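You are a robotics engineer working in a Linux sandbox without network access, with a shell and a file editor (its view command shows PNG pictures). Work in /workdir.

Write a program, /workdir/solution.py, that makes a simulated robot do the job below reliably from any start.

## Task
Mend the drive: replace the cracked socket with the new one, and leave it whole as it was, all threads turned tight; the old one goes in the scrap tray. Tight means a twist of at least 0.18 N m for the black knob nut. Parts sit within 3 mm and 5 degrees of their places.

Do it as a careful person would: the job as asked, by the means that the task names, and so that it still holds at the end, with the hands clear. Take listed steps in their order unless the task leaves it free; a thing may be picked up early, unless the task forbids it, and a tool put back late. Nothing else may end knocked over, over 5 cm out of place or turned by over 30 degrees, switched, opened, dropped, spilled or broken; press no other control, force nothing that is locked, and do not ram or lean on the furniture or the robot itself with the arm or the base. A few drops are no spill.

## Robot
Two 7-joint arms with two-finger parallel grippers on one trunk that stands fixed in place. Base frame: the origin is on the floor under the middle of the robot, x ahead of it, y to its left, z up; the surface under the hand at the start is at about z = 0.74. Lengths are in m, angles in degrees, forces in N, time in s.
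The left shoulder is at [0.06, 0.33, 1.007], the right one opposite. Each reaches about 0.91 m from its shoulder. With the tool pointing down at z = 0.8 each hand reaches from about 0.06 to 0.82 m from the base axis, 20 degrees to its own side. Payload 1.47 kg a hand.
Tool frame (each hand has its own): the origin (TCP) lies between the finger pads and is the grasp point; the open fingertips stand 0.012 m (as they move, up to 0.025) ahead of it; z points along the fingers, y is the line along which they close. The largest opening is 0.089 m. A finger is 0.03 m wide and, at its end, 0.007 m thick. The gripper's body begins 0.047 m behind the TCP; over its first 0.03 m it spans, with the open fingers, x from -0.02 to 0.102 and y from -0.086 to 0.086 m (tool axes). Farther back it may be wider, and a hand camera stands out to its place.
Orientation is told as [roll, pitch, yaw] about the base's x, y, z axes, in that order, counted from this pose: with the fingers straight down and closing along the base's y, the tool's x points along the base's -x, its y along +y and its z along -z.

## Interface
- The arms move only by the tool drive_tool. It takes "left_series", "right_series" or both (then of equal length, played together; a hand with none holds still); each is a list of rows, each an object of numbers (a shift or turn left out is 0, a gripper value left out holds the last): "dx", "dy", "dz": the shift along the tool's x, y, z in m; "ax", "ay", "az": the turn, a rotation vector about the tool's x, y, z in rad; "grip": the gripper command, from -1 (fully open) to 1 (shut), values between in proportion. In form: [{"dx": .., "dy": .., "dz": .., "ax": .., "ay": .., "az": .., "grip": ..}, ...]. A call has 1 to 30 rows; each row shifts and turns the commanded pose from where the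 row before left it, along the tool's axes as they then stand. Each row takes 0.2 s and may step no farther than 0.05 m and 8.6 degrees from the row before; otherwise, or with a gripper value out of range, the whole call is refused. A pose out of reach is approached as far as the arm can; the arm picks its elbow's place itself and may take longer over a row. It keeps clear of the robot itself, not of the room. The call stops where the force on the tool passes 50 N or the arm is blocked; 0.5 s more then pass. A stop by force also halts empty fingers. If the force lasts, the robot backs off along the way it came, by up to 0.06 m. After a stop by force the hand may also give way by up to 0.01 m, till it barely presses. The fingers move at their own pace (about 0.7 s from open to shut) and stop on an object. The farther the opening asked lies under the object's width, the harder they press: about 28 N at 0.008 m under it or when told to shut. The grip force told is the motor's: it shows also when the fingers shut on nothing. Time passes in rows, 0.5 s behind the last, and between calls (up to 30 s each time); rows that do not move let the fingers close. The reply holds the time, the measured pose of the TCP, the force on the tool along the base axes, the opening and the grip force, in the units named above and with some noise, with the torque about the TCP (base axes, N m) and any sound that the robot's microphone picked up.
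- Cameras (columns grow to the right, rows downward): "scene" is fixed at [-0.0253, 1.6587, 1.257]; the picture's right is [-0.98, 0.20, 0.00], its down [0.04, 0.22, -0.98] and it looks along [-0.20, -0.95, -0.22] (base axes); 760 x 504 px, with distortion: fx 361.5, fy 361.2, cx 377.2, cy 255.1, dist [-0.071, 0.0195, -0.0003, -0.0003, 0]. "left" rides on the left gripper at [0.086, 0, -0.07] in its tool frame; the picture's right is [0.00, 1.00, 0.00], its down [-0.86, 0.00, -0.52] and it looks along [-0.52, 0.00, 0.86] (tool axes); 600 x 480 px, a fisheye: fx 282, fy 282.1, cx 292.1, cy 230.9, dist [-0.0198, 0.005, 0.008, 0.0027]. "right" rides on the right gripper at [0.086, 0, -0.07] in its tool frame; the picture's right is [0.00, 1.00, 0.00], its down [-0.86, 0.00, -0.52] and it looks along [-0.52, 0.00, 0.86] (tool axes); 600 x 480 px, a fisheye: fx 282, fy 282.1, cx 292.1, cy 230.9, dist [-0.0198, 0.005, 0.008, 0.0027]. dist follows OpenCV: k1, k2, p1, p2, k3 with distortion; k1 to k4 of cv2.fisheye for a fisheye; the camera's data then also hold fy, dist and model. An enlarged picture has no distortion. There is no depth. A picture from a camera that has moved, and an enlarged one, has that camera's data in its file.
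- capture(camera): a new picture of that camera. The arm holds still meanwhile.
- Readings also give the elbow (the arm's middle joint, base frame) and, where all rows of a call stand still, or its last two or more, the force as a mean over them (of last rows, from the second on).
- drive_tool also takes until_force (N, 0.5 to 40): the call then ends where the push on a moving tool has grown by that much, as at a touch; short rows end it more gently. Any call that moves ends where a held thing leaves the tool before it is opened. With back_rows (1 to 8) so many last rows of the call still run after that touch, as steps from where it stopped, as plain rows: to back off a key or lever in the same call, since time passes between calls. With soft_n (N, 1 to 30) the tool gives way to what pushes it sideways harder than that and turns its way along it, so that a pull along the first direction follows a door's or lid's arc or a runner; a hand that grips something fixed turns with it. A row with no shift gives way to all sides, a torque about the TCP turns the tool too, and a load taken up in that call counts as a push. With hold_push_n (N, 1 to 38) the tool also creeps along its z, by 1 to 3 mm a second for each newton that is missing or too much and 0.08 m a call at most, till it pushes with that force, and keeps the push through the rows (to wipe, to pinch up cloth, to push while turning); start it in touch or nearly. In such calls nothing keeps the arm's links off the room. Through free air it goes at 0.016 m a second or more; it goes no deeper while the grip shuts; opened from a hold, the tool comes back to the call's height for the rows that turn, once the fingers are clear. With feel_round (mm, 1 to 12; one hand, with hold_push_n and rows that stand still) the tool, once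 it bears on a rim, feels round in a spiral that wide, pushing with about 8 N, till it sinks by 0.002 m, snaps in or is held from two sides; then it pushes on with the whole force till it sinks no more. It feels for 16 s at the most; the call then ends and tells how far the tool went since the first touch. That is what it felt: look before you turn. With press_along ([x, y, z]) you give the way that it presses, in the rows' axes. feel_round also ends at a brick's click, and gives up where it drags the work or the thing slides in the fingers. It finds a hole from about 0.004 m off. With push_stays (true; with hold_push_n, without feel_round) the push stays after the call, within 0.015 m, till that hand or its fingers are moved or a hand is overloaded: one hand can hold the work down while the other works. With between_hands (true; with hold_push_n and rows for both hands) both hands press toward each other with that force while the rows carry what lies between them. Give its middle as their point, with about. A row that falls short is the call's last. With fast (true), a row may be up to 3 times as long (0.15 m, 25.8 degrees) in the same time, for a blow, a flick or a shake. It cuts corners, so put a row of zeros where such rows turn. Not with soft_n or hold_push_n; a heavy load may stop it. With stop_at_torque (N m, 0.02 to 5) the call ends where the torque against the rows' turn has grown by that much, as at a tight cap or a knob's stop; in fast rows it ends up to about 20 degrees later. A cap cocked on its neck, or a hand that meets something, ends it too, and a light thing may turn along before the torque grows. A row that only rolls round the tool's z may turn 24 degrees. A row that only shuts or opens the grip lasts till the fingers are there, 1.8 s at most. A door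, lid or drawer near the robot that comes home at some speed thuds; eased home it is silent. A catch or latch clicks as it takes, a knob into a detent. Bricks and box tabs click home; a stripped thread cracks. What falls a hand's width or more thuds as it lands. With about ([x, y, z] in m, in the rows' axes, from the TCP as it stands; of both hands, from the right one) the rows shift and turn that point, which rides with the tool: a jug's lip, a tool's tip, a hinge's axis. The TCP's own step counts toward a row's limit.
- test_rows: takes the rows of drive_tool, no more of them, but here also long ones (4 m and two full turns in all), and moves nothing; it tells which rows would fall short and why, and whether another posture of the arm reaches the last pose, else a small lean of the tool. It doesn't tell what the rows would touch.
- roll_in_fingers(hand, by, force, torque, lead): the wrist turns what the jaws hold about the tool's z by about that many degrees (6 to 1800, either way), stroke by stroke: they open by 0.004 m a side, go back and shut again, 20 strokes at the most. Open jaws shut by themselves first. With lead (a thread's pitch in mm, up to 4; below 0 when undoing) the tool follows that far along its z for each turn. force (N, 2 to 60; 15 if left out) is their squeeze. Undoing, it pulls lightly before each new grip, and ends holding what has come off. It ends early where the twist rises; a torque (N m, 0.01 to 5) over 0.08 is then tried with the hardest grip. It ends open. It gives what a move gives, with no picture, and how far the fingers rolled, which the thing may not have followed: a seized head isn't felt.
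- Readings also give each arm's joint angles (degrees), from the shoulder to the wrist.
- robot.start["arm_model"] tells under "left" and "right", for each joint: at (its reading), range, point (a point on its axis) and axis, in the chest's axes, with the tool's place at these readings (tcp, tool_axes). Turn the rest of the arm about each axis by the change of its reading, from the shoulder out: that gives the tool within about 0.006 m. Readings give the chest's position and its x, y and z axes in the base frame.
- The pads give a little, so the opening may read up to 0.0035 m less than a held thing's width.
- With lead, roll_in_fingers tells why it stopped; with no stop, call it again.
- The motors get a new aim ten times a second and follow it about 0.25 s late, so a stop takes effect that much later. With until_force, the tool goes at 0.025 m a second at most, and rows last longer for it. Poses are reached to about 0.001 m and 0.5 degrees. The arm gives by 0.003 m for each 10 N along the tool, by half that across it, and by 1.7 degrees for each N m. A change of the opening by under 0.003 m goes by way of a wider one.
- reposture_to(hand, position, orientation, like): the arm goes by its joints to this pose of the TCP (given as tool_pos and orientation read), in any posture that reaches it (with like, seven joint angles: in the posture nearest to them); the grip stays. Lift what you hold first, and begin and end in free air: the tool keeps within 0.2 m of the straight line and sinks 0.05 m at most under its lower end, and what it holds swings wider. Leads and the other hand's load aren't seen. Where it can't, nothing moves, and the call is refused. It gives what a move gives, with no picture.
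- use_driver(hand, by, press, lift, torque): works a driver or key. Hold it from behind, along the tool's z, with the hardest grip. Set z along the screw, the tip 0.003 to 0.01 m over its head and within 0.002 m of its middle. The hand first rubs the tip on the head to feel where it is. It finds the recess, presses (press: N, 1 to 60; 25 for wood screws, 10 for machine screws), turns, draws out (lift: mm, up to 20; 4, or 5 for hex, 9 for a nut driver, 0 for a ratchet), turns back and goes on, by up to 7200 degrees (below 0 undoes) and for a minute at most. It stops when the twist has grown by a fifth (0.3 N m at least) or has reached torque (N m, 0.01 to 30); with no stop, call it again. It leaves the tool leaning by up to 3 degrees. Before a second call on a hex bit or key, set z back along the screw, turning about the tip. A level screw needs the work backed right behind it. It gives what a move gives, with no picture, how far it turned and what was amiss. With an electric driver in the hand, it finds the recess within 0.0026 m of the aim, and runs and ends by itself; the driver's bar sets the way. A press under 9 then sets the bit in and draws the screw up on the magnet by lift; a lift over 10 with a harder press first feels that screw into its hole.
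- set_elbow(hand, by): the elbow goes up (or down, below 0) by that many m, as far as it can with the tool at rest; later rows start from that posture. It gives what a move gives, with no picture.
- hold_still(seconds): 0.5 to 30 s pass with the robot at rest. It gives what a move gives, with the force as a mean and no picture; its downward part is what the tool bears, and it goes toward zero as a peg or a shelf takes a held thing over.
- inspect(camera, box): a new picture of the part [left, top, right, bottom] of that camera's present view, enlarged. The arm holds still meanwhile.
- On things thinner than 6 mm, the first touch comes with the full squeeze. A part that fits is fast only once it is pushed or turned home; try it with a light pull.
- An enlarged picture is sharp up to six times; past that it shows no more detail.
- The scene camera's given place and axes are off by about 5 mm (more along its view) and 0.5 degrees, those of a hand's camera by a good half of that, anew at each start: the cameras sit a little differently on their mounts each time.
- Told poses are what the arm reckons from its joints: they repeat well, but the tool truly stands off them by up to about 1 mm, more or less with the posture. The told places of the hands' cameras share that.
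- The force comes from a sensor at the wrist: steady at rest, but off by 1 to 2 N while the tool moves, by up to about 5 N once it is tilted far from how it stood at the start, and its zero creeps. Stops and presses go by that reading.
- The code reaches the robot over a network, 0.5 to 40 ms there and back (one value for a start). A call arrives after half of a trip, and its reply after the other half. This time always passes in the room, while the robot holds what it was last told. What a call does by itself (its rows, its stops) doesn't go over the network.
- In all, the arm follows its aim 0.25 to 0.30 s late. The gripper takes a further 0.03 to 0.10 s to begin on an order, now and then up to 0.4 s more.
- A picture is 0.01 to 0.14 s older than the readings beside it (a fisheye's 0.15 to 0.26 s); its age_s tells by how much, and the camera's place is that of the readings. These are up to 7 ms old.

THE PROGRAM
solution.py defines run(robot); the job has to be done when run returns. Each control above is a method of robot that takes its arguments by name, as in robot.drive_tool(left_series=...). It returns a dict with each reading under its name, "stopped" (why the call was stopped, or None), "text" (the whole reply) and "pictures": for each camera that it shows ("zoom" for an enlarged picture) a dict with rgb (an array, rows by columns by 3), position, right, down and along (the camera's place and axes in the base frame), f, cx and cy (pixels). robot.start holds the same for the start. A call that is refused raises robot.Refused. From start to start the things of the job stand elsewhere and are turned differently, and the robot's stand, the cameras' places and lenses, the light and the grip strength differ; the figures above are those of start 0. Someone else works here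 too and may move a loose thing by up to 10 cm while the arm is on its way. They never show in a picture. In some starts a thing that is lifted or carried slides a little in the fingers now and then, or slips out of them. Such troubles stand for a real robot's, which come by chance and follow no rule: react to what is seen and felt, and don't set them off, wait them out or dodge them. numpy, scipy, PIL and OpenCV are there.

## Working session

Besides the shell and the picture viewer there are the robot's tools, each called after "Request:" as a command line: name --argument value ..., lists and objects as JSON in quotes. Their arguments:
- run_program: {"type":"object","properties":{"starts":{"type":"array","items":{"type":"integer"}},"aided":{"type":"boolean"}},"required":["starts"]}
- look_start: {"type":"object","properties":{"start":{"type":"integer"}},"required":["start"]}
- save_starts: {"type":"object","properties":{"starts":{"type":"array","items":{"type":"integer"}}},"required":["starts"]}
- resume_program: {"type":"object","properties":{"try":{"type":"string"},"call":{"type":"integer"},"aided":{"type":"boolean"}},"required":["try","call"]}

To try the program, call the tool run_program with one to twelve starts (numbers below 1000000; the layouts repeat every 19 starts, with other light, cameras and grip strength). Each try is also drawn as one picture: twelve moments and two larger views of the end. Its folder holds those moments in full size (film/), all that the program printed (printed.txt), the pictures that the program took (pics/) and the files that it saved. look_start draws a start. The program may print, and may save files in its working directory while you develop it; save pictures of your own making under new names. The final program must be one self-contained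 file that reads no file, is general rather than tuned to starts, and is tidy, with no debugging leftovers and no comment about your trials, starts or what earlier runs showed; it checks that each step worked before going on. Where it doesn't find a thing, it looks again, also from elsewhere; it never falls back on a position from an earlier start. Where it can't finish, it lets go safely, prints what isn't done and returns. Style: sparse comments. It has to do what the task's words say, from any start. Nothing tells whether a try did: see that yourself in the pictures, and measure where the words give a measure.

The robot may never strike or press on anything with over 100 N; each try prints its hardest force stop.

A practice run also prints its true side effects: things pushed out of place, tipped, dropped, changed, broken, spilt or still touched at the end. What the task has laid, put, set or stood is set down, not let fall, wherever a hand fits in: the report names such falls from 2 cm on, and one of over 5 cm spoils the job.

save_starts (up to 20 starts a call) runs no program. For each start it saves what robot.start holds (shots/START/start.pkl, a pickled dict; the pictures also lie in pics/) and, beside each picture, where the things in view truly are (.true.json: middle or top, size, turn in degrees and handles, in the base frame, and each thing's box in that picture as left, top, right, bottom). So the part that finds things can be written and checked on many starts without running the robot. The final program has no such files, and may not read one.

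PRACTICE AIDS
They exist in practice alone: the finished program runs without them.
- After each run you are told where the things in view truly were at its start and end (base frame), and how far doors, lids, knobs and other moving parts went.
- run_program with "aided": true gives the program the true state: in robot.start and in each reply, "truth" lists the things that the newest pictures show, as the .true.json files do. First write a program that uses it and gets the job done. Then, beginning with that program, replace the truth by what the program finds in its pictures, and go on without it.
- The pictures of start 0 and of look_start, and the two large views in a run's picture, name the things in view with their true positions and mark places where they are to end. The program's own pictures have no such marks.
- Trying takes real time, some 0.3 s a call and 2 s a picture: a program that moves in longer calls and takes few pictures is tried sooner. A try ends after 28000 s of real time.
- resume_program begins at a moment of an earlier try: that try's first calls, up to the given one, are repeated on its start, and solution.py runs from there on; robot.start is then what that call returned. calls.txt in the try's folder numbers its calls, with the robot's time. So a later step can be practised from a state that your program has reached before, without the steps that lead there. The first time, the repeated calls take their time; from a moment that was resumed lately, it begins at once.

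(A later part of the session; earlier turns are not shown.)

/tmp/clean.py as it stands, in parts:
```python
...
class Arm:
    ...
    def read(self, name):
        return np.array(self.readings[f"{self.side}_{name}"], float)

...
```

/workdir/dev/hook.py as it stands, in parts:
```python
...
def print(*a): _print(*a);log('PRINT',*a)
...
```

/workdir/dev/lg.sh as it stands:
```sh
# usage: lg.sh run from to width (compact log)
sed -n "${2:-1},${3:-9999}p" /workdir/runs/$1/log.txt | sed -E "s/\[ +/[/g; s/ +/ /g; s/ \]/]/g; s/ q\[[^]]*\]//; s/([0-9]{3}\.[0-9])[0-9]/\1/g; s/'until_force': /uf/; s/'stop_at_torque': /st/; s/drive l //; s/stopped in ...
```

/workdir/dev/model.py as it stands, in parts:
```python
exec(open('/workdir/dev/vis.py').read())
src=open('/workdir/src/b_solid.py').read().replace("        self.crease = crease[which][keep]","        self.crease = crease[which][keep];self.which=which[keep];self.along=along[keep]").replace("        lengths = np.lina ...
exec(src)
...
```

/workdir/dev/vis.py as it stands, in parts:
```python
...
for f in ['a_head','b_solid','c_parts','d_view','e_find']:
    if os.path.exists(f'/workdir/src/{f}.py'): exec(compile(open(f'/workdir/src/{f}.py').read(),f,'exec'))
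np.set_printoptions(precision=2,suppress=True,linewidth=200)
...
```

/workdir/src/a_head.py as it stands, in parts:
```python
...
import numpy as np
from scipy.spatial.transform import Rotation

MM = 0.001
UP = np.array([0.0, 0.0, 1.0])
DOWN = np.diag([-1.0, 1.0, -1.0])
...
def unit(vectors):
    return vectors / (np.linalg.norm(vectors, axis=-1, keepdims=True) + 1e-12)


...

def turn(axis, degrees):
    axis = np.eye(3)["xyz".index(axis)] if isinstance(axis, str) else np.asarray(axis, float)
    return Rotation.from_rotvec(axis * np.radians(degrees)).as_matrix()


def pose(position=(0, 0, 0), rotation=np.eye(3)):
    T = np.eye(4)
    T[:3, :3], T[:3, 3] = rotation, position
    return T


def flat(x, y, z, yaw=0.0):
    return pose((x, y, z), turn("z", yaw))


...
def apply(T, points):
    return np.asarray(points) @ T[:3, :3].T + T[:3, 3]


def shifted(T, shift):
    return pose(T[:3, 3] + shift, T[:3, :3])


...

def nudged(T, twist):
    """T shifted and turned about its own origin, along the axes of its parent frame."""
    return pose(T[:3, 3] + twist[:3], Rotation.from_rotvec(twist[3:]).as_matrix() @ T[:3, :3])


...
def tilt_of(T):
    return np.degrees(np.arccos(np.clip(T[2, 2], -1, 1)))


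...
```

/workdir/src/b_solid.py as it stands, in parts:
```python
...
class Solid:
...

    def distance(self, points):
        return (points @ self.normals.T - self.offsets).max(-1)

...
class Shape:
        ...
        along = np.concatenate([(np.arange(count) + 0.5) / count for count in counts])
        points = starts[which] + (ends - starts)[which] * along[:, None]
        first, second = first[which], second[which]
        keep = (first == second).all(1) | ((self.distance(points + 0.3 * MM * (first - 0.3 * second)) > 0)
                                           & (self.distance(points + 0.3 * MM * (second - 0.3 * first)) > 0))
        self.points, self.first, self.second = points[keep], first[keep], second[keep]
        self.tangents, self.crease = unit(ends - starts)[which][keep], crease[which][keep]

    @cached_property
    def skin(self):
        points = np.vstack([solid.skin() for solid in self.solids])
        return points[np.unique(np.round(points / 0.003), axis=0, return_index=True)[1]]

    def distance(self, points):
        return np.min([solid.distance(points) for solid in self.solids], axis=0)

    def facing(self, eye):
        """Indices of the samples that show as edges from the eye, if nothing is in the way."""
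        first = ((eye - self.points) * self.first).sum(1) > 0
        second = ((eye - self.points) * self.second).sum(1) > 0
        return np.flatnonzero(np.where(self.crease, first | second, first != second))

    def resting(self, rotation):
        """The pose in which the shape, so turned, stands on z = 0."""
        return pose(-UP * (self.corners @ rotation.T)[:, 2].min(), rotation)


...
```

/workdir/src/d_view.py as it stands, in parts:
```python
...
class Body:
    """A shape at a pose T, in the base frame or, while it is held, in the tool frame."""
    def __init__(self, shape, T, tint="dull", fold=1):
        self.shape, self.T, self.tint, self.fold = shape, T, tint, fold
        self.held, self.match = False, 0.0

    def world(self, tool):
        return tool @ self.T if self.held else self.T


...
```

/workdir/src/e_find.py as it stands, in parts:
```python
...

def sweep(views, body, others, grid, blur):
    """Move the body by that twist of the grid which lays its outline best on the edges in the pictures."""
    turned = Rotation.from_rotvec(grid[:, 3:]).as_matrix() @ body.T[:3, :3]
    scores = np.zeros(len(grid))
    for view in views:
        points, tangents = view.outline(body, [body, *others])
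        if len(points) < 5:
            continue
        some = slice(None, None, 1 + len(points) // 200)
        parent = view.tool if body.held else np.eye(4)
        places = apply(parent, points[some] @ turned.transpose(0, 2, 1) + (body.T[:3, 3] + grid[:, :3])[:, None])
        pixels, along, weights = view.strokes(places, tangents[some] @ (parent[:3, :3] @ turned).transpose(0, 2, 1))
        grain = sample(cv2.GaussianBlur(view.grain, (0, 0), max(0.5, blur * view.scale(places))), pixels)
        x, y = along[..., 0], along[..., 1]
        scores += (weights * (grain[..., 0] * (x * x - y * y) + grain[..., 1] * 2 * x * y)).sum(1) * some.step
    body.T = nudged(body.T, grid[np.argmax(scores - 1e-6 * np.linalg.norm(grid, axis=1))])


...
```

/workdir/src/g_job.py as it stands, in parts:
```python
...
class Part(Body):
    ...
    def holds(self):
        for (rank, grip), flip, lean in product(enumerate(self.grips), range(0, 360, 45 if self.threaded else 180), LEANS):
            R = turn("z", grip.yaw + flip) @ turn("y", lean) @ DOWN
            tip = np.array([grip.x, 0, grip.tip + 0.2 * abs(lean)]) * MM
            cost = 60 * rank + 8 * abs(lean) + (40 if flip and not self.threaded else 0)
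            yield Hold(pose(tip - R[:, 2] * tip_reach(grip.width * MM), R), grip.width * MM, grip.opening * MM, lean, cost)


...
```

View /workdir/runs/014_start1/film.png

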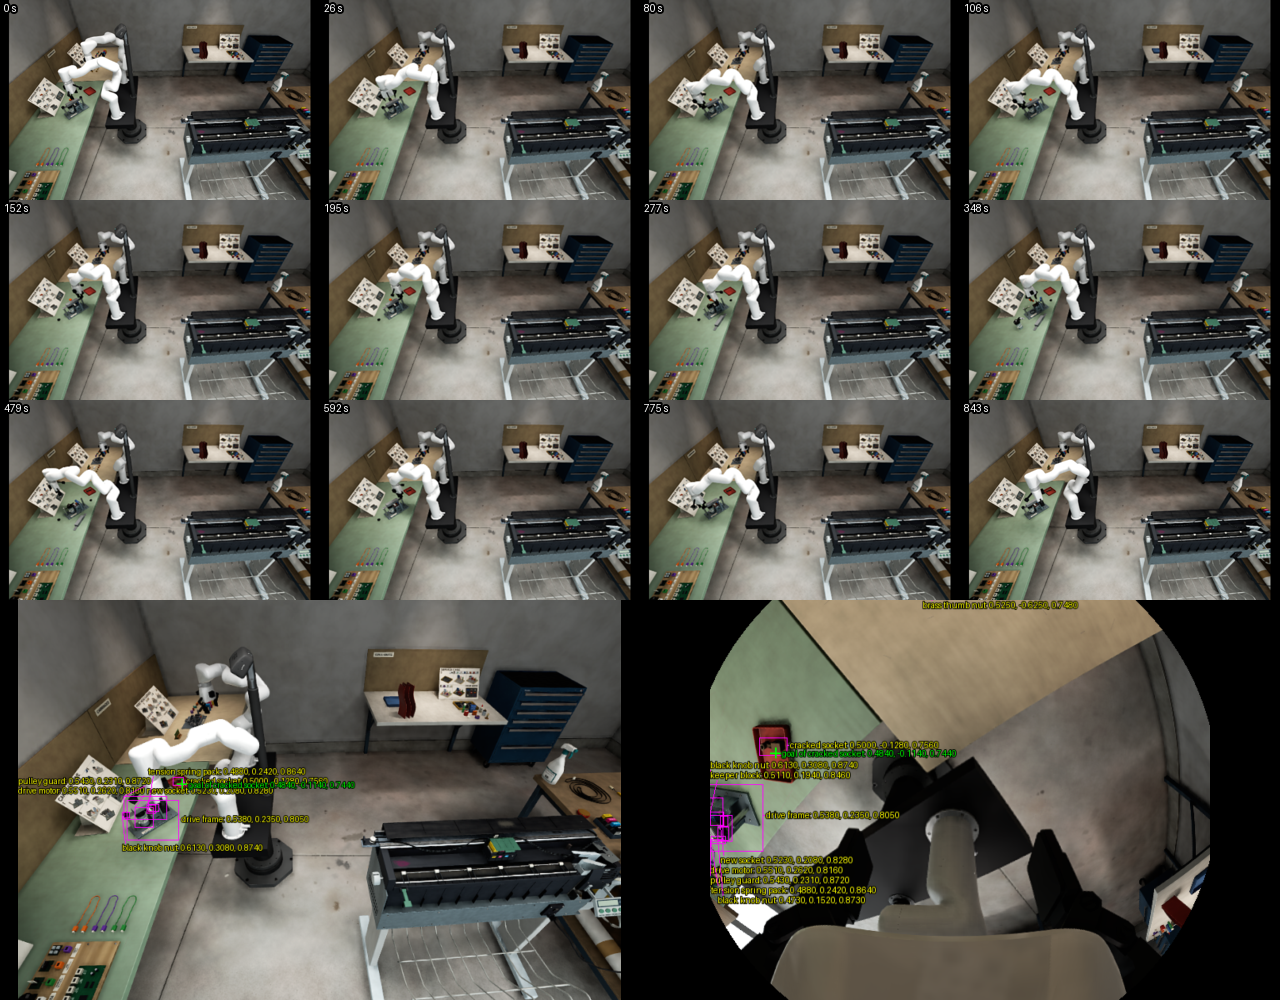

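```bash
cd /workdir && NOM=1 bash dev/lg.sh 014_start10 118 162 200; echo; NOM=1 bash dev/lg.sh 014_start3 220 245 200; echo; NOM=1 bash dev/lg.sh 014_start5 285 302 200
```

```text
> carry guard (real 304)
> pick left guard lean 0 (real 304)
 c96 t244 n5 p[414.2 282.4 979.5] o[0.4 -0.4 -101.1] F[-0.6 -0.2 -0.1] w38.1 
 c97 repos l t248 n0 p[573.6 192.5 979.9] o[-0.1 0.2 95.3] F[-0.5 0.2 0.2] w38.1 
 c98 t250 n3 p[573.1 191.5 963.] o[0. -0.3 95.3] F[-0.5 0.2 -0.3] w38.5 
 c99 t251 n1 p[573.9 192.1 962.7] o[0. -0.3 95.3] F[-0.31 0.26 -0.05] w64.0 
 fit [13] dull m0.76 [573.6 192.3 739.5] y-84.9 t0.2 d[0.17 0.07 -0.6 0.19 -0.13 -0.16] | guard m0.83 [573.6 192. 857.9] y-85.1 t0.2 d[0.07 -0.29 -0.08 0.18 -0.14 -0.36] | 
 true {[0.568, 0.191, 0.805] y-85.0 t0} {[0.574, 0.192, 0.872] y-85.0 t0}
 c101 t252 n1 p[573.9 192.1 962.8] o[0. -0.3 95.3] F[-0.15 0.37 -0.1] w53.9 
 c102 t256 n17 {uf5.0} p[573.1 192.4 891.7] o[-0.1 0.2 94.8] F[-0.2 0.1 0.1] w53.9 
 fit [14] guard m0.87 [573.7 191.8 858.2] y-85.1 t0.2 d[0.15 -0.16 0.26 -0.19 -0.1 -0.03] | 
 true {[0.574, 0.192, 0.872] y-85.0 t0}
 c104 t257 n2 p[573.6 191.4 892.9] o[0. -0.3 94.8] F[-0.3 0.2 -0.1] w54.3 
 c105 t259 n1 p[573.6 191.4 892.9] o[0. -0.3 94.8] F[-0.24 0.28 0.13] w36.7 
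 c106 t260 n6 {uf15} p[573.9 190.7 915.1] o[0. -0.3 94.8] F[-0.4 0. -0.8] w36.7 
> park left guard (real 319)
 c107 t265 n14 p[593.1 505.1 807.4] o[0.5 -0.1 95.1] F[-0.4 0.1 -0.1] w0.0 row 14 the held thing left the tool heard: thud
PRINT guard: the left hand was stopped: row 14 the held thing left the tool
> let_go (real 322)
 c108 t266 n1 p[593.2 505.1 807.4] o[0.5 -0.1 95.1] F[-0.36 0.27 -0.13] w9.9 
 c109 t269 n13 p[593. 504.5 980.] o[0.5 -0.1 95.1] F[-0.4 0.3 -0.2] w9.9 
> pick left guard lean 0 (real 324)
 c110 repos l t270 n0 p[592.8 505.2 980.3] o[-0.1 0. 95.1] F[-0.4 0.1 0.2] w9.9 
 c111 t271 n6 p[593.4 504.6 842.9] o[-0.1 0.1 95.1] F[-0.1 0. -0.1] w9.9 
 c112 t272 n1 p[593.3 504.6 843.8] o[-0.1 0.1 95.1] F[0.09 0.13 -0.1] w64.0 
 fit [15] guard m0.68 [598.0 504.5 740.2] y-84.7 t0.0 d[4.95 -0.58 0.2 0.04 0.02 0.04] | 
 true {[0.599, 0.507, 0.754] y-85.0 t0}
 c114 t274 n1 p[593.2 504.7 843.8] o[-0.1 0.1 95.1] F[-0.26 0.17 -0.19] w53.9 
 c115 t278 n17 {uf5.0} p[598.1 505. 773.4] o[-0.1 0.1 95.6] F[-0.3 0.2 0.2] w53.9 
 fit [16] guard m0.82 [597.9 506.5 740.5] y-84.7 t0.1 d[-0.15 2.02 0.36 0.02 0.01 0.01] | 
 true {[0.599, 0.507, 0.754] y-85.0 t0}
 c117 t279 n2 p[597.2 506.3 774.1] o[0.1 -0.4 95.1] F[-0.4 -0.3 0.4] w53.9 
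 c118 t280 n1 p[597.2 506.3 774.2] o[0.1 -0.4 95.1] F[-0.3 -0.1 0.31] w36.7 
 c119 t282 n6 {uf15} p[597.6 506.4 795.7] o[0.1 -0.3 95.1] F[-0.5 0.2 -0.6] w36.7 
> park left guard (real 337)
 c120 t283 n2 p[594. 504.9 808.1] o[0.3 -0.2 95.1] F[-0.5 0.2 0.] w36.7 
 fit [17] guard m0.13 [-0.17 -0.71 33.63] r[-0.1 -0. -179.7] d[-0.22 0.07 -0. 0.02 -0.31 0.44] | 
 true {[0.594, 0.504, 0.754] y-85.0 t0}
 fit [17] guard m0.33 [-1.04 -1.04 42.4] r[0. 6.1 -180.] d[0.41 -0.26 -0.24 -0.11 -0.42 0.16] | 
 true {[0.594, 0.504, 0.754] y-85.0 t0}
PRINT guard: the guard does not sit in the fingers as it should
> let_go (real 341)
 c122 t284 n6 {uf15} p[594.4 505.2 808.3] o[0.3 -0.2 95.1] F[-0.4 0.2 -0.1] w0.0 row 1 the held thing left the tool 
PRINT Stopped: the left hand was stopped: row 1 the held thing left the tool
 c123 t289 n22 p[280.3 489.6 1097.7] o[0. -0.2 -143.9] F[-0.8 -0.29 -0.12] w0.0 

 c170 t352 n5 p[401.3 -125.2 980.1] o[0.6 0.1 170.3] F[0.1 -0.1 0.3] w40.0 
 c171 repos l t354 n0 p[519.3 106.7 979.8] o[0. 0.2 170.6] F[0.1 -0.2 -0.2] w40.0 
 c172 t356 n4 p[518.2 108.1 913.8] o[-0.1 -0.4 170.1] F[0.4 -0.2 -0.1] w40.0 
 c173 t358 n1 p[518.3 108.8 913.8] o[-0.1 -0.4 170.] F[0.17 -0.02 0.07] w86.7 
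 fit [29] dull m0.93 [524. 136.7 740.5] y-99.6 t0.3 d[0.33 0.15 0.22 -0.05 0.07 0.01] | cracked socket m0.82 [518.8 107.9 816.9] y-98.6 t0.1 d[-0.24 0.25 0.17 -0.03 -0.12 0.96] | 
 true {[0.52, 0.138, 0.805] y-99.0 t0} {[0.521, 0.108, 0.828] y-98.0 t0}
 c175 t359 n1 p[518.3 108. 913.9] o[-0.1 -0.4 170.1] F[0.21 -0.17 -0.06] w76.8 
 c176 t363 n17 {uf5.0} p[519.6 108.6 843.3] o[0. 0.2 171.6] F[0.3 -0.1 -0.2] w76.8 
 fit [30] cracked socket m0.83 [519.2 107.8 817.0] y-98.6 t0.1 d[0.44 -0.12 0.11 -0.09 -0.06 -0.02] | 
 true {[0.521, 0.108, 0.828] y-98.0 t0}
 c178 t364 n2 p[519.6 107.5 843.4] o[0. 0.2 171.6] F[0.1 -0.2 0.] w76.8 
 c179 t366 n1 p[519.8 107.9 843.5] o[-0.1 0.2 171.2] F[0.3 0.56 0.05] w67.3 
 c180 t368 n5 {uf15} p[519.4 108.1 859.6] o[-0.1 0.2 171.2] F[0.6 -0.3 -0.3] w67.3 
> park left cracked socket (real 418)
 c181 t371 n16 p[489.1 -51.3 847.3] o[0.8 -0.4 111.] F[0.4 -0.5 -2.9] w0.0 row 16 the held thing left the tool heard: thud
PRINT cracked socket: the left hand was stopped: row 16 the held thing left the tool
> let_go (real 421)
 c182 t373 n1 p[488.4 -50.1 845.9] o[0.8 -0.6 111.1] F[0.2 -0.07 -0.09] w9.9 
 c183 t375 n9 p[489.8 -50.1 985.3] o[0.7 0.1 111.] F[0.1 -0.2 0.] w9.9 
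 c184 repos l t377 n0 p[279.1 490.4 1097.6] o[0.2 0.2 -144.] F[0.4 -0.6 0.2] w9.9 
 c185 t379 n3 p[280.7 489.9 1096.5] o[-0.1 -0.1 -143.9] F[0.15 -0.27 -0.02] w9.9 
 c186 repos r t382 n0 p[519.7 87. 999.8] o[0. 0.2 85.5] F[-0.5 -0.3 0.] w88.7 
 c187 drive r t383 n3 p[519.6 87.1 1000.2] o[-0.1 -0.4 84.7] F[-0.19 -0.11 0.01] w88.7 
 c189 repos r t386 n0 p[530.6 53.1 1000.1] o[-0.3 -18. 175.5] F[-0.1 0.1 -0.2] w88.7 
 c190 drive r t387 n3 p[530.4 52.1 999.8] o[0.4 -18.1 174.7] F[-0.17 0.1 0.16] w88.7 
 c192 repos r t390 n0 p[526.5 162.6 1000.8] o[-0.1 7.9 -94.7] F[-0.3 -0.6 -0.4] w88.7 

 c220 drive r t434 n3 p[280.5 -489.5 1097.] o[0.3 -0.3 144.1] F[0.09 0.33 0.07] w76.8 
> pick left new socket lean 0 (real 538)
 c221 repos l t438 n0 p[463.6 -212.4 980.4] o[0. 0.1 -103.8] F[0.1 0.3 -0.2] w77.2 
 c222 t441 n6 p[470.8 -223.8 836.7] o[0. 0.1 -103.3] F[0.4 0.3 -0.1] w76.8 
 c223 t442 n1 p[470.8 -224.5 836.8] o[0. 0.1 -103.3] F[0.31 0.29 -0.11] w87.0 
 fit [42] new socket m0.86 [472.2 -223.8 739.7] y-15.3 t0.0 d[1.09 -0.04 0.23 -0.02 -0. -1.63] | 
 true {[0.472, -0.223, 0.752] y-15.0 t0}
 c225 t443 n1 p[470.8 -224.5 836.9] o[0. 0.1 -103.3] F[0.23 0.38 -0.11] w76.8 
 c226 t447 n17 {uf5.0} p[472.6 -224. 766.4] o[0. -0.1 -105.7] F[0.3 0.3 -0.2] w76.8 
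 fit [43] new socket m0.85 [472.3 -223.8 740.3] y-15.4 t0.0 d[0.08 -0.06 0.53 0.01 0. -0.17] | 
 true {[0.472, -0.223, 0.752] y-15.0 t0}
 c228 t449 n1 p[472.6 -224. 766.7] o[0. -0.1 -105.7] F[0.25 0.38 -0.07] w67.1 
 c229 t450 n5 {uf15} p[472.2 -223.9 782.4] o[0. -0.1 -105.7] F[0.3 0.4 -0.2] w67.1 
> install left new socket (real 557)
 c230 t455 n20 p[566.8 -36.1 952.2] o[0.4 0.4 -175.1] F[0.2 0.7 0.9] w0.0 row 19 the held thing left the tool heard: thud
PRINT new socket: the left hand was stopped: row 19 the held thing left the tool
> let_go (real 563)
 c231 t456 n1 p[567.2 -34.4 949.1] o[0.2 -0.1 -174.9] F[0.31 0.44 -0.15] w10.1 
```

```bash
cd /workdir && mkdir -p old && cp -r src old/src_v1 && python3 - <<'E'
import re
def sub(f,a,b,n=1):
    s=open(f).read(); assert a in s,(f,a); open(f,'w').write(s.replace(a,b,n))
sub('src/a_head.py','from scipy.spatial.transform','from scipy.spatial import ConvexHull\nfrom scipy.spatial.transform')
sub('src/a_head.py','UP = np.array([0.0, 0.0, 1.0])','X, Y, UP = np.eye(3)')
sub('src/a_head.py','''def turn(axis, degrees):
    axis = np.eye(3)["xyz".index(axis)] if isinstance(axis, str) else np.asarray(axis, float)
    return Rotation.from_rotvec(axis * np.radians(degrees)).as_matrix()
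''','''def turn(axis, degrees):
    return Rotation.from_rotvec(axis * np.radians(degrees)).as_matrix()


def angle_between(a, b):
    return np.degrees(np.arccos(np.clip(a @ b, -1, 1)))


def laying(down):
    """A rotation that makes this direction point straight down."""
    axis = np.cross(UP, down)
    return turn(unit(axis) if axis @ axis > 1e-12 else X, angle_between(down, -UP))
''')
sub('src/a_head.py','''def nudged(''','''def backed(T, distance):
    return shifted(T, -distance * T[:3, 2])


def nudged(''')
sub('src/a_head.py','return np.degrees(np.arccos(np.clip(T[2, 2], -1, 1)))','return angle_between(T[:3, 2], UP)')
sub('src/b_solid.py','''    def distance(self, points):
        return np.min(''','''    @cached_property
    def footings(self):
        """The directions that can point down while the shape lies still on a level surface, steadiest first."""
        centre = np.average([solid.centre for solid in self.solids], 0, [ConvexHull(solid.corners).volume for solid in self.solids])
        normals, offsets = np.split(ConvexHull(self.corners).equations, [3], 1)
        heights = -offsets[:, 0] - normals @ centre
        stable = ((centre + normals * heights[:, None]) @ normals.T + offsets.T).max(1) < 0.1 * MM
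        return normals[stable][np.argsort(heights[stable])]

    def distance(self, points):
        return np.min(''')
for f in ['a_head','b_solid','c_parts','d_view','e_find','f_arm']:
    s=open(f'src/{f}.py').read()
    s=s.replace('turn("z",','turn(UP,').replace('turn("y",','turn(Y,').replace('turn("x",','turn(X,')
    open(f'src/{f}.py','w').write(s)
sub('src/d_view.py','''        self.held, self.match = False, 0.0

    def world(self, tool):
        return tool @ self.T if self.held else self.T
''','''        self.held, self.lost, self.match = False, False, 0.0

    def world(self, tool):
        return tool @ self.T if self.held else self.T

    def corners(self, grown=1.0):
        return apply(self.T, self.shape.middle + grown * (self.shape.corners - self.shape.middle))

    def twins(self):
        """The turns after which the body looks the same."""
        return [flat(0, 0, 0, 360 * k / self.fold) for k in range(self.fold)]

    def rests(self):
        """The different ways in which the body can lie, as rotations; upright comes first."""
        downs = [-UP]
        for down in self.shape.footings:
            if all(angle_between(apply(twin, down), other) > 24 for twin in self.twins() for other in downs):
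                downs.append(down)
        return [laying(down) for down in downs]
''')
sub('src/e_find.py','''def sweep(views, body, others, grid, blur):
    """Move the body by that twist of the grid which lays its outline best on the edges in the pictures."""
    turned = Rotation.from_rotvec(grid[:, 3:]).as_matrix() @ body.T[:3, :3]
''','''def sweep(views, body, others, grid, blur, pivot=None):
    """Move the body by that twist of the grid which lays its outline best on the edges in the pictures."""
    pivot = apply(body.T, body.shape.middle) if pivot is None else pivot
    turns = Rotation.from_rotvec(grid[:, 3:]).as_matrix()
    turned, origins = turns @ body.T[:3, :3], turns @ (body.T[:3, 3] - pivot) + pivot + grid[:, :3]
''')
sub('src/e_find.py','(body.T[:3, 3] + grid[:, :3])[:, None]','origins[:, None]')
sub('src/e_find.py','''    body.T = nudged(body.T, grid[np.argmax(scores - 1e-6 * np.linalg.norm(grid, axis=1))])
''','''    best = np.argmax(scores - 1e-6 * np.linalg.norm(grid, axis=1))
    body.T = pose(origins[best], turned[best])
''')
E
cat > /tmp/t.py <<'E'
exec(open('/workdir/dev/vis.py').read())
for n,f in [('nut',8),('guard',2),('spring',2),('motor',1),('keeper',2),('socket',1)]:
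    b=Body(globals()[n+'_shape'](),np.eye(4),fold=f)
    print(n,[(-R[2]).round(2).tolist() for R in b.rests()])
E
python3 /tmp/t.py
```

```text
nut [[-0.0, -0.0, -1.0], [-0.0, -0.0, 1.0], [0.26, -0.63, -0.73], [0.92, -0.38, -0.0]]
guard [[-0.0, -0.0, -1.0], [-0.0, -0.0, 1.0], [0.0, 1.0, -0.0]]
spring [[-0.0, -0.0, -1.0], [0.0, -1.0, -0.0], [-0.0, -0.0, 1.0], [-1.0, -0.0, -0.0]]
motor [[-0.0, -0.0, -1.0], [0.3, 0.95, -0.03], [-0.29, 0.96, -0.03], [-0.56, -0.83, -0.03], [-1.0, -0.0, 0.06], [0.94, -0.0, -0.34], [0.56, -0.68, -0.47], [0.41, 0.08, 0.91], [0.02, -0.19, 0.98]]
keeper [[-0.0, -0.0, -1.0], [-0.0, -0.0, 1.0], [1.0, -0.0, -0.0], [0.0, -1.0, -0.0]]
socket [[-0.0, -0.0, -1.0], [0.0, -1.0, -0.0], [0.0, 1.0, -0.0], [0.08, -0.0, 1.0], [1.0, -0.0, -0.0]]
```

```bash
cd /workdir && NOM=1 bash dev/lg.sh 014_start7 246 286 170 | grep -v true; NOM=1 bash dev/lg.sh 014_start7 300 325 170 | grep -v true
```

```text
 c186 repos l t384 n0 p[445.7 -220.4 980.6] o[-0.2 -0.1 -145.1] F[-0.2 -0.1 -0.1] w76.9 
 c187 t386 n6 p[446.6 -221.3 837.3] o[0.1 0.3 -145.1] F[-0.5 0. 0.2] w76.9 
 c188 t387 n1 p[446.6 -221.3 837.5] o[0.1 0.3 -145.1] F[-0.37 -0.1 0.2] w86.8 
 fit [34] new socket m0.90 [447.6 -223.7 740.4] y-54.2 t0.0 d[1.73 -2.97 0.07 0.02 -0.02 0.98] | 
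 c190 t388 n1 p[446.6 -221.3 837.5] o[0.1 0.3 -145.1] F[-0.36 -0.13 0.14] w76.9 
 c191 t392 n16 {uf5.0} p[447.9 -224.3 767.3] o[0.3 0. -144.6] F[-0.3 -0.3 0.3] w76.9 
 fit [35] new socket m0.81 [447.5 -224.0 740.9] y-54.2 t0.0 d[-0.17 -0.27 0.48 0.01 -0. 0.02] | 
 c193 t394 n1 p[447.7 -224.7 768.] o[0. -0.3 -144.4] F[-0.32 0.02 1.7] w66.7 
 c194 t395 n5 {uf15} p[447.9 -223.9 782.6] o[0.1 -0.3 -144.4] F[-0.3 -0.1 -0.3] w66.7 
> install left new socket (real 458)
 c195 t400 n22 p[548.8 158.4 914.9] o[0. -0.3 118.4] F[-0.4 -0.3 0.] w66.7 
 fit [36] new socket m0.83 [0.13 -0.01 26.63] r[-0.4 0.1 -90.] d[-0.25 0.66 -0.4 0.09 0.07 0.21] | dull m0.81 [576.5 172.2 741.1] y-151.5 t0.3 d[-0.11 0.13 0.18 -0.07 -0.
 c197 t404 n15 {uf5.0} p[551.4 158.9 853.5] o[0. -0.3 118.5] F[-0.4 -0.1 0.1] w66.7 
 fit [37] new socket m0.82 [0.05 -0.18 26.5] r[0.2 0.1 -90.3] d[-0.08 -0.17 -0.13 0.01 -0.61 -0.21] | dull m0.86 [576.5 172.5 741.2] y-151.5 t0.3 d[0.05 0.31 0.15 0.01 0.
 c199 t406 n2 p[550.1 158.6 853.5] o[0.2 0.2 118.] F[-0.4 0. -0.2] w66.7 
> push_home left (real 477)
 c200 t407 n8 {uf8} p[550.3 159.1 849.8] o[0.2 0.1 118.] F[-0.9 0.3 0.1] w66.7 row 5 TOUCH 
 c201 t408 n2 {uf15} p[550.5 158.5 854.5] o[0.1 0.2 118.4] F[-0.5 -0.2 -0.1] w66.7 
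 c202 t412 n16 {uf5.0} p[550.4 158.6 853.5] o[0.1 0.2 118.4] F[-0.4 -0.1 0.] w66.7 
 fit [38] new socket m0.82 [0.1 -0.1 26.5] r[0.5 0.1 -90.4] d[0.05 0.08 0. 0.04 -0.32 -0.16] | dull m0.85 [576.5 172.5 741.2] y-151.5 t0.3 d[0.01 -0.01 -0.07 0.01 0.01 -0
> push_home left (real 487)
 c204 t414 n8 {uf8} p[550.6 159.1 850.3] o[0.1 0.2 117.9] F[-0.8 0.8 0.4] w66.7 row 5 TOUCH 
 c205 t415 n2 {uf15} p[550.6 158.8 854.4] o[0.1 0.2 117.9] F[-0.3 -0.3 -0.2] w66.7 
 c206 t419 n16 {uf5.0} p[549.8 158.7 853.2] o[0.3 0.7 118.4] F[-0.3 -0.2 0.1] w66.7 
 fit [39] new socket m0.81 [0.17 -0.26 26.19] r[0.6 0.1 -90.4] d[0.07 -0.16 -0.3 -0.03 -0.12 -0.01] | dull m0.83 [576.5 172.5 741.2] y-151.5 t0.3 d[-0.05 -0.02 0.06 -0.01
> push_home left (real 499)
 c208 t421 n8 {uf8} p[550.6 159.2 850.3] o[0.3 0.7 117.9] F[-1. 0.6 0.4] w66.7 row 6 TOUCH 
 c209 t422 n2 {uf15} p[550.4 158.5 853.7] o[0.3 0.7 117.9] F[-0.2 -0.2 -0.2] w66.7 
 c210 t426 n17 {uf5.0} p[550.6 158.7 853.5] o[-0.4 0.5 117.9] F[-0.5 -0.2 0.1] w66.7 
 fit [40] new socket m0.83 [0. 0.02 26.56] r[0.7 0.2 -90.4] d[-0.17 0.28 0.37 0.04 -0.09 0.04] | dull m0.86 [576.3 172.4 741.0] y-151.5 t0.3 d[-0.14 -0.02 -0.19 0.02 0.01
> push_home left (real 510)
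 c212 t428 n8 {uf8} p[550.7 159.5 849.4] o[0.3 0.7 118.4] F[-0.8 0.5 0.] w66.7 row 6 TOUCH 
 c213 t429 n2 {uf15} p[550.6 158.5 854.7] o[0.3 0.7 118.4] F[-0.5 0. -0.1] w66.7 
PRINT new socket: the new socket does not go in
 fit [41] new socket m0.84 [521. -80.27 741.3] y-151.5 t0.1 d[0.2 -0.25 0.15 -0.02 -0.01 -0.27] | 
 c226 t449 n1 p[519.8 -80.1 838.9] o[0.2 -0.1 118.7] F[-0.21 -0.08 0.29] w76.9 
 c227 t453 n17 {uf5.0} p[520.8 -80. 767.1] o[0.2 -0.1 118.7] F[-0.4 -0.1 0.3] w76.9 
 fit [42] new socket m0.91 [521.1 -79.75 741.4] y-151.3 t0.1 d[0.15 0.52 0.04 0. -0. 0.14] | 
 c229 t454 n1 p[520.7 -80.2 767.4] o[-0.2 0.1 118.7] F[-0.15 -0.19 0.29] w66.7 
 c230 t456 n5 {uf15} p[521.1 -80. 783.3] o[-0.2 0.1 118.7] F[-0.1 0. 0.] w66.7 
> install left new socket (real 547)
 c231 t460 n18 p[551.2 158.8 912.7] o[0.2 0. 118.6] F[-0.2 -0.1 0.1] w66.7 
 fit [43] new socket m0.85 [-0.18 -0.02 26.] r[-0.1 -0.1 -89.9] d[0.04 0.5 0.03 0.08 0.22 0.09] | dull m0.81 [576.4 172.0 741.1] y-151.4 t0.3 d[0.1 -0.49 0.1 -0.07 -0.02 
 c233 t464 n14 {uf5.0} p[551.1 157.7 853.9] o[-0.4 -0.2 118.5] F[-0.2 0.1 0.1] w66.7 
 fit [44] new socket m0.84 [-0.58 -0.13 26.35] r[0.2 -0. -90.1] d[-0.4 -0.11 0.35 0.02 -0.29 -0.22] | dull m0.86 [576.4 172.6 741.1] y-151.5 t0.3 d[-0.01 0.64 -0.02 0.02 
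 c235 t465 n2 p[550.9 158.8 852.7] o[-0.1 0.2 118.5] F[-0.1 -0.1 0.2] w66.7 
> push_home left (real 563)
 c236 t468 n8 {uf8} p[550.4 158.5 844.8] o[0.1 0.2 118.5] F[-0.7 0.6 0.8] w66.7 row 8 TOUCH 
 c237 t470 n10 {uf12} p[550.4 158.5 844.5] o[0.7 0.2 118.4] F[-0.3 0.6 1.2] w66.7 row 9 TOUCH 
 c238 t471 n1 p[550.2 158.5 844.3] o[0.1 0.2 118.5] F[-0.22 0.02 0.75] w76.9 
 c239 t473 n7 p[551. 158.4 914.] o[0.5 0. 118.4] F[-0.3 -0.1 0.2] w76.9 
 fit [45] dull m0.87 [576.6 172.2 740.9] y-151.4 t0.3 d[0.16 -0.42 -0.17 -0. -0.01 0.01] | new socket m0.83 [550.5 158.4 817.0] y-151.8 t0.4 d[-0.02 -0.55 -0.55 -0.08 0. 
> carry keeper (real 575)
> pick left keeper lean 0 (real 575)
 c241 t474 n3 p[551.2 158.9 981.] o[0.6 0.2 118.4] F[-0.2 0. 0.6] w76.9 
```

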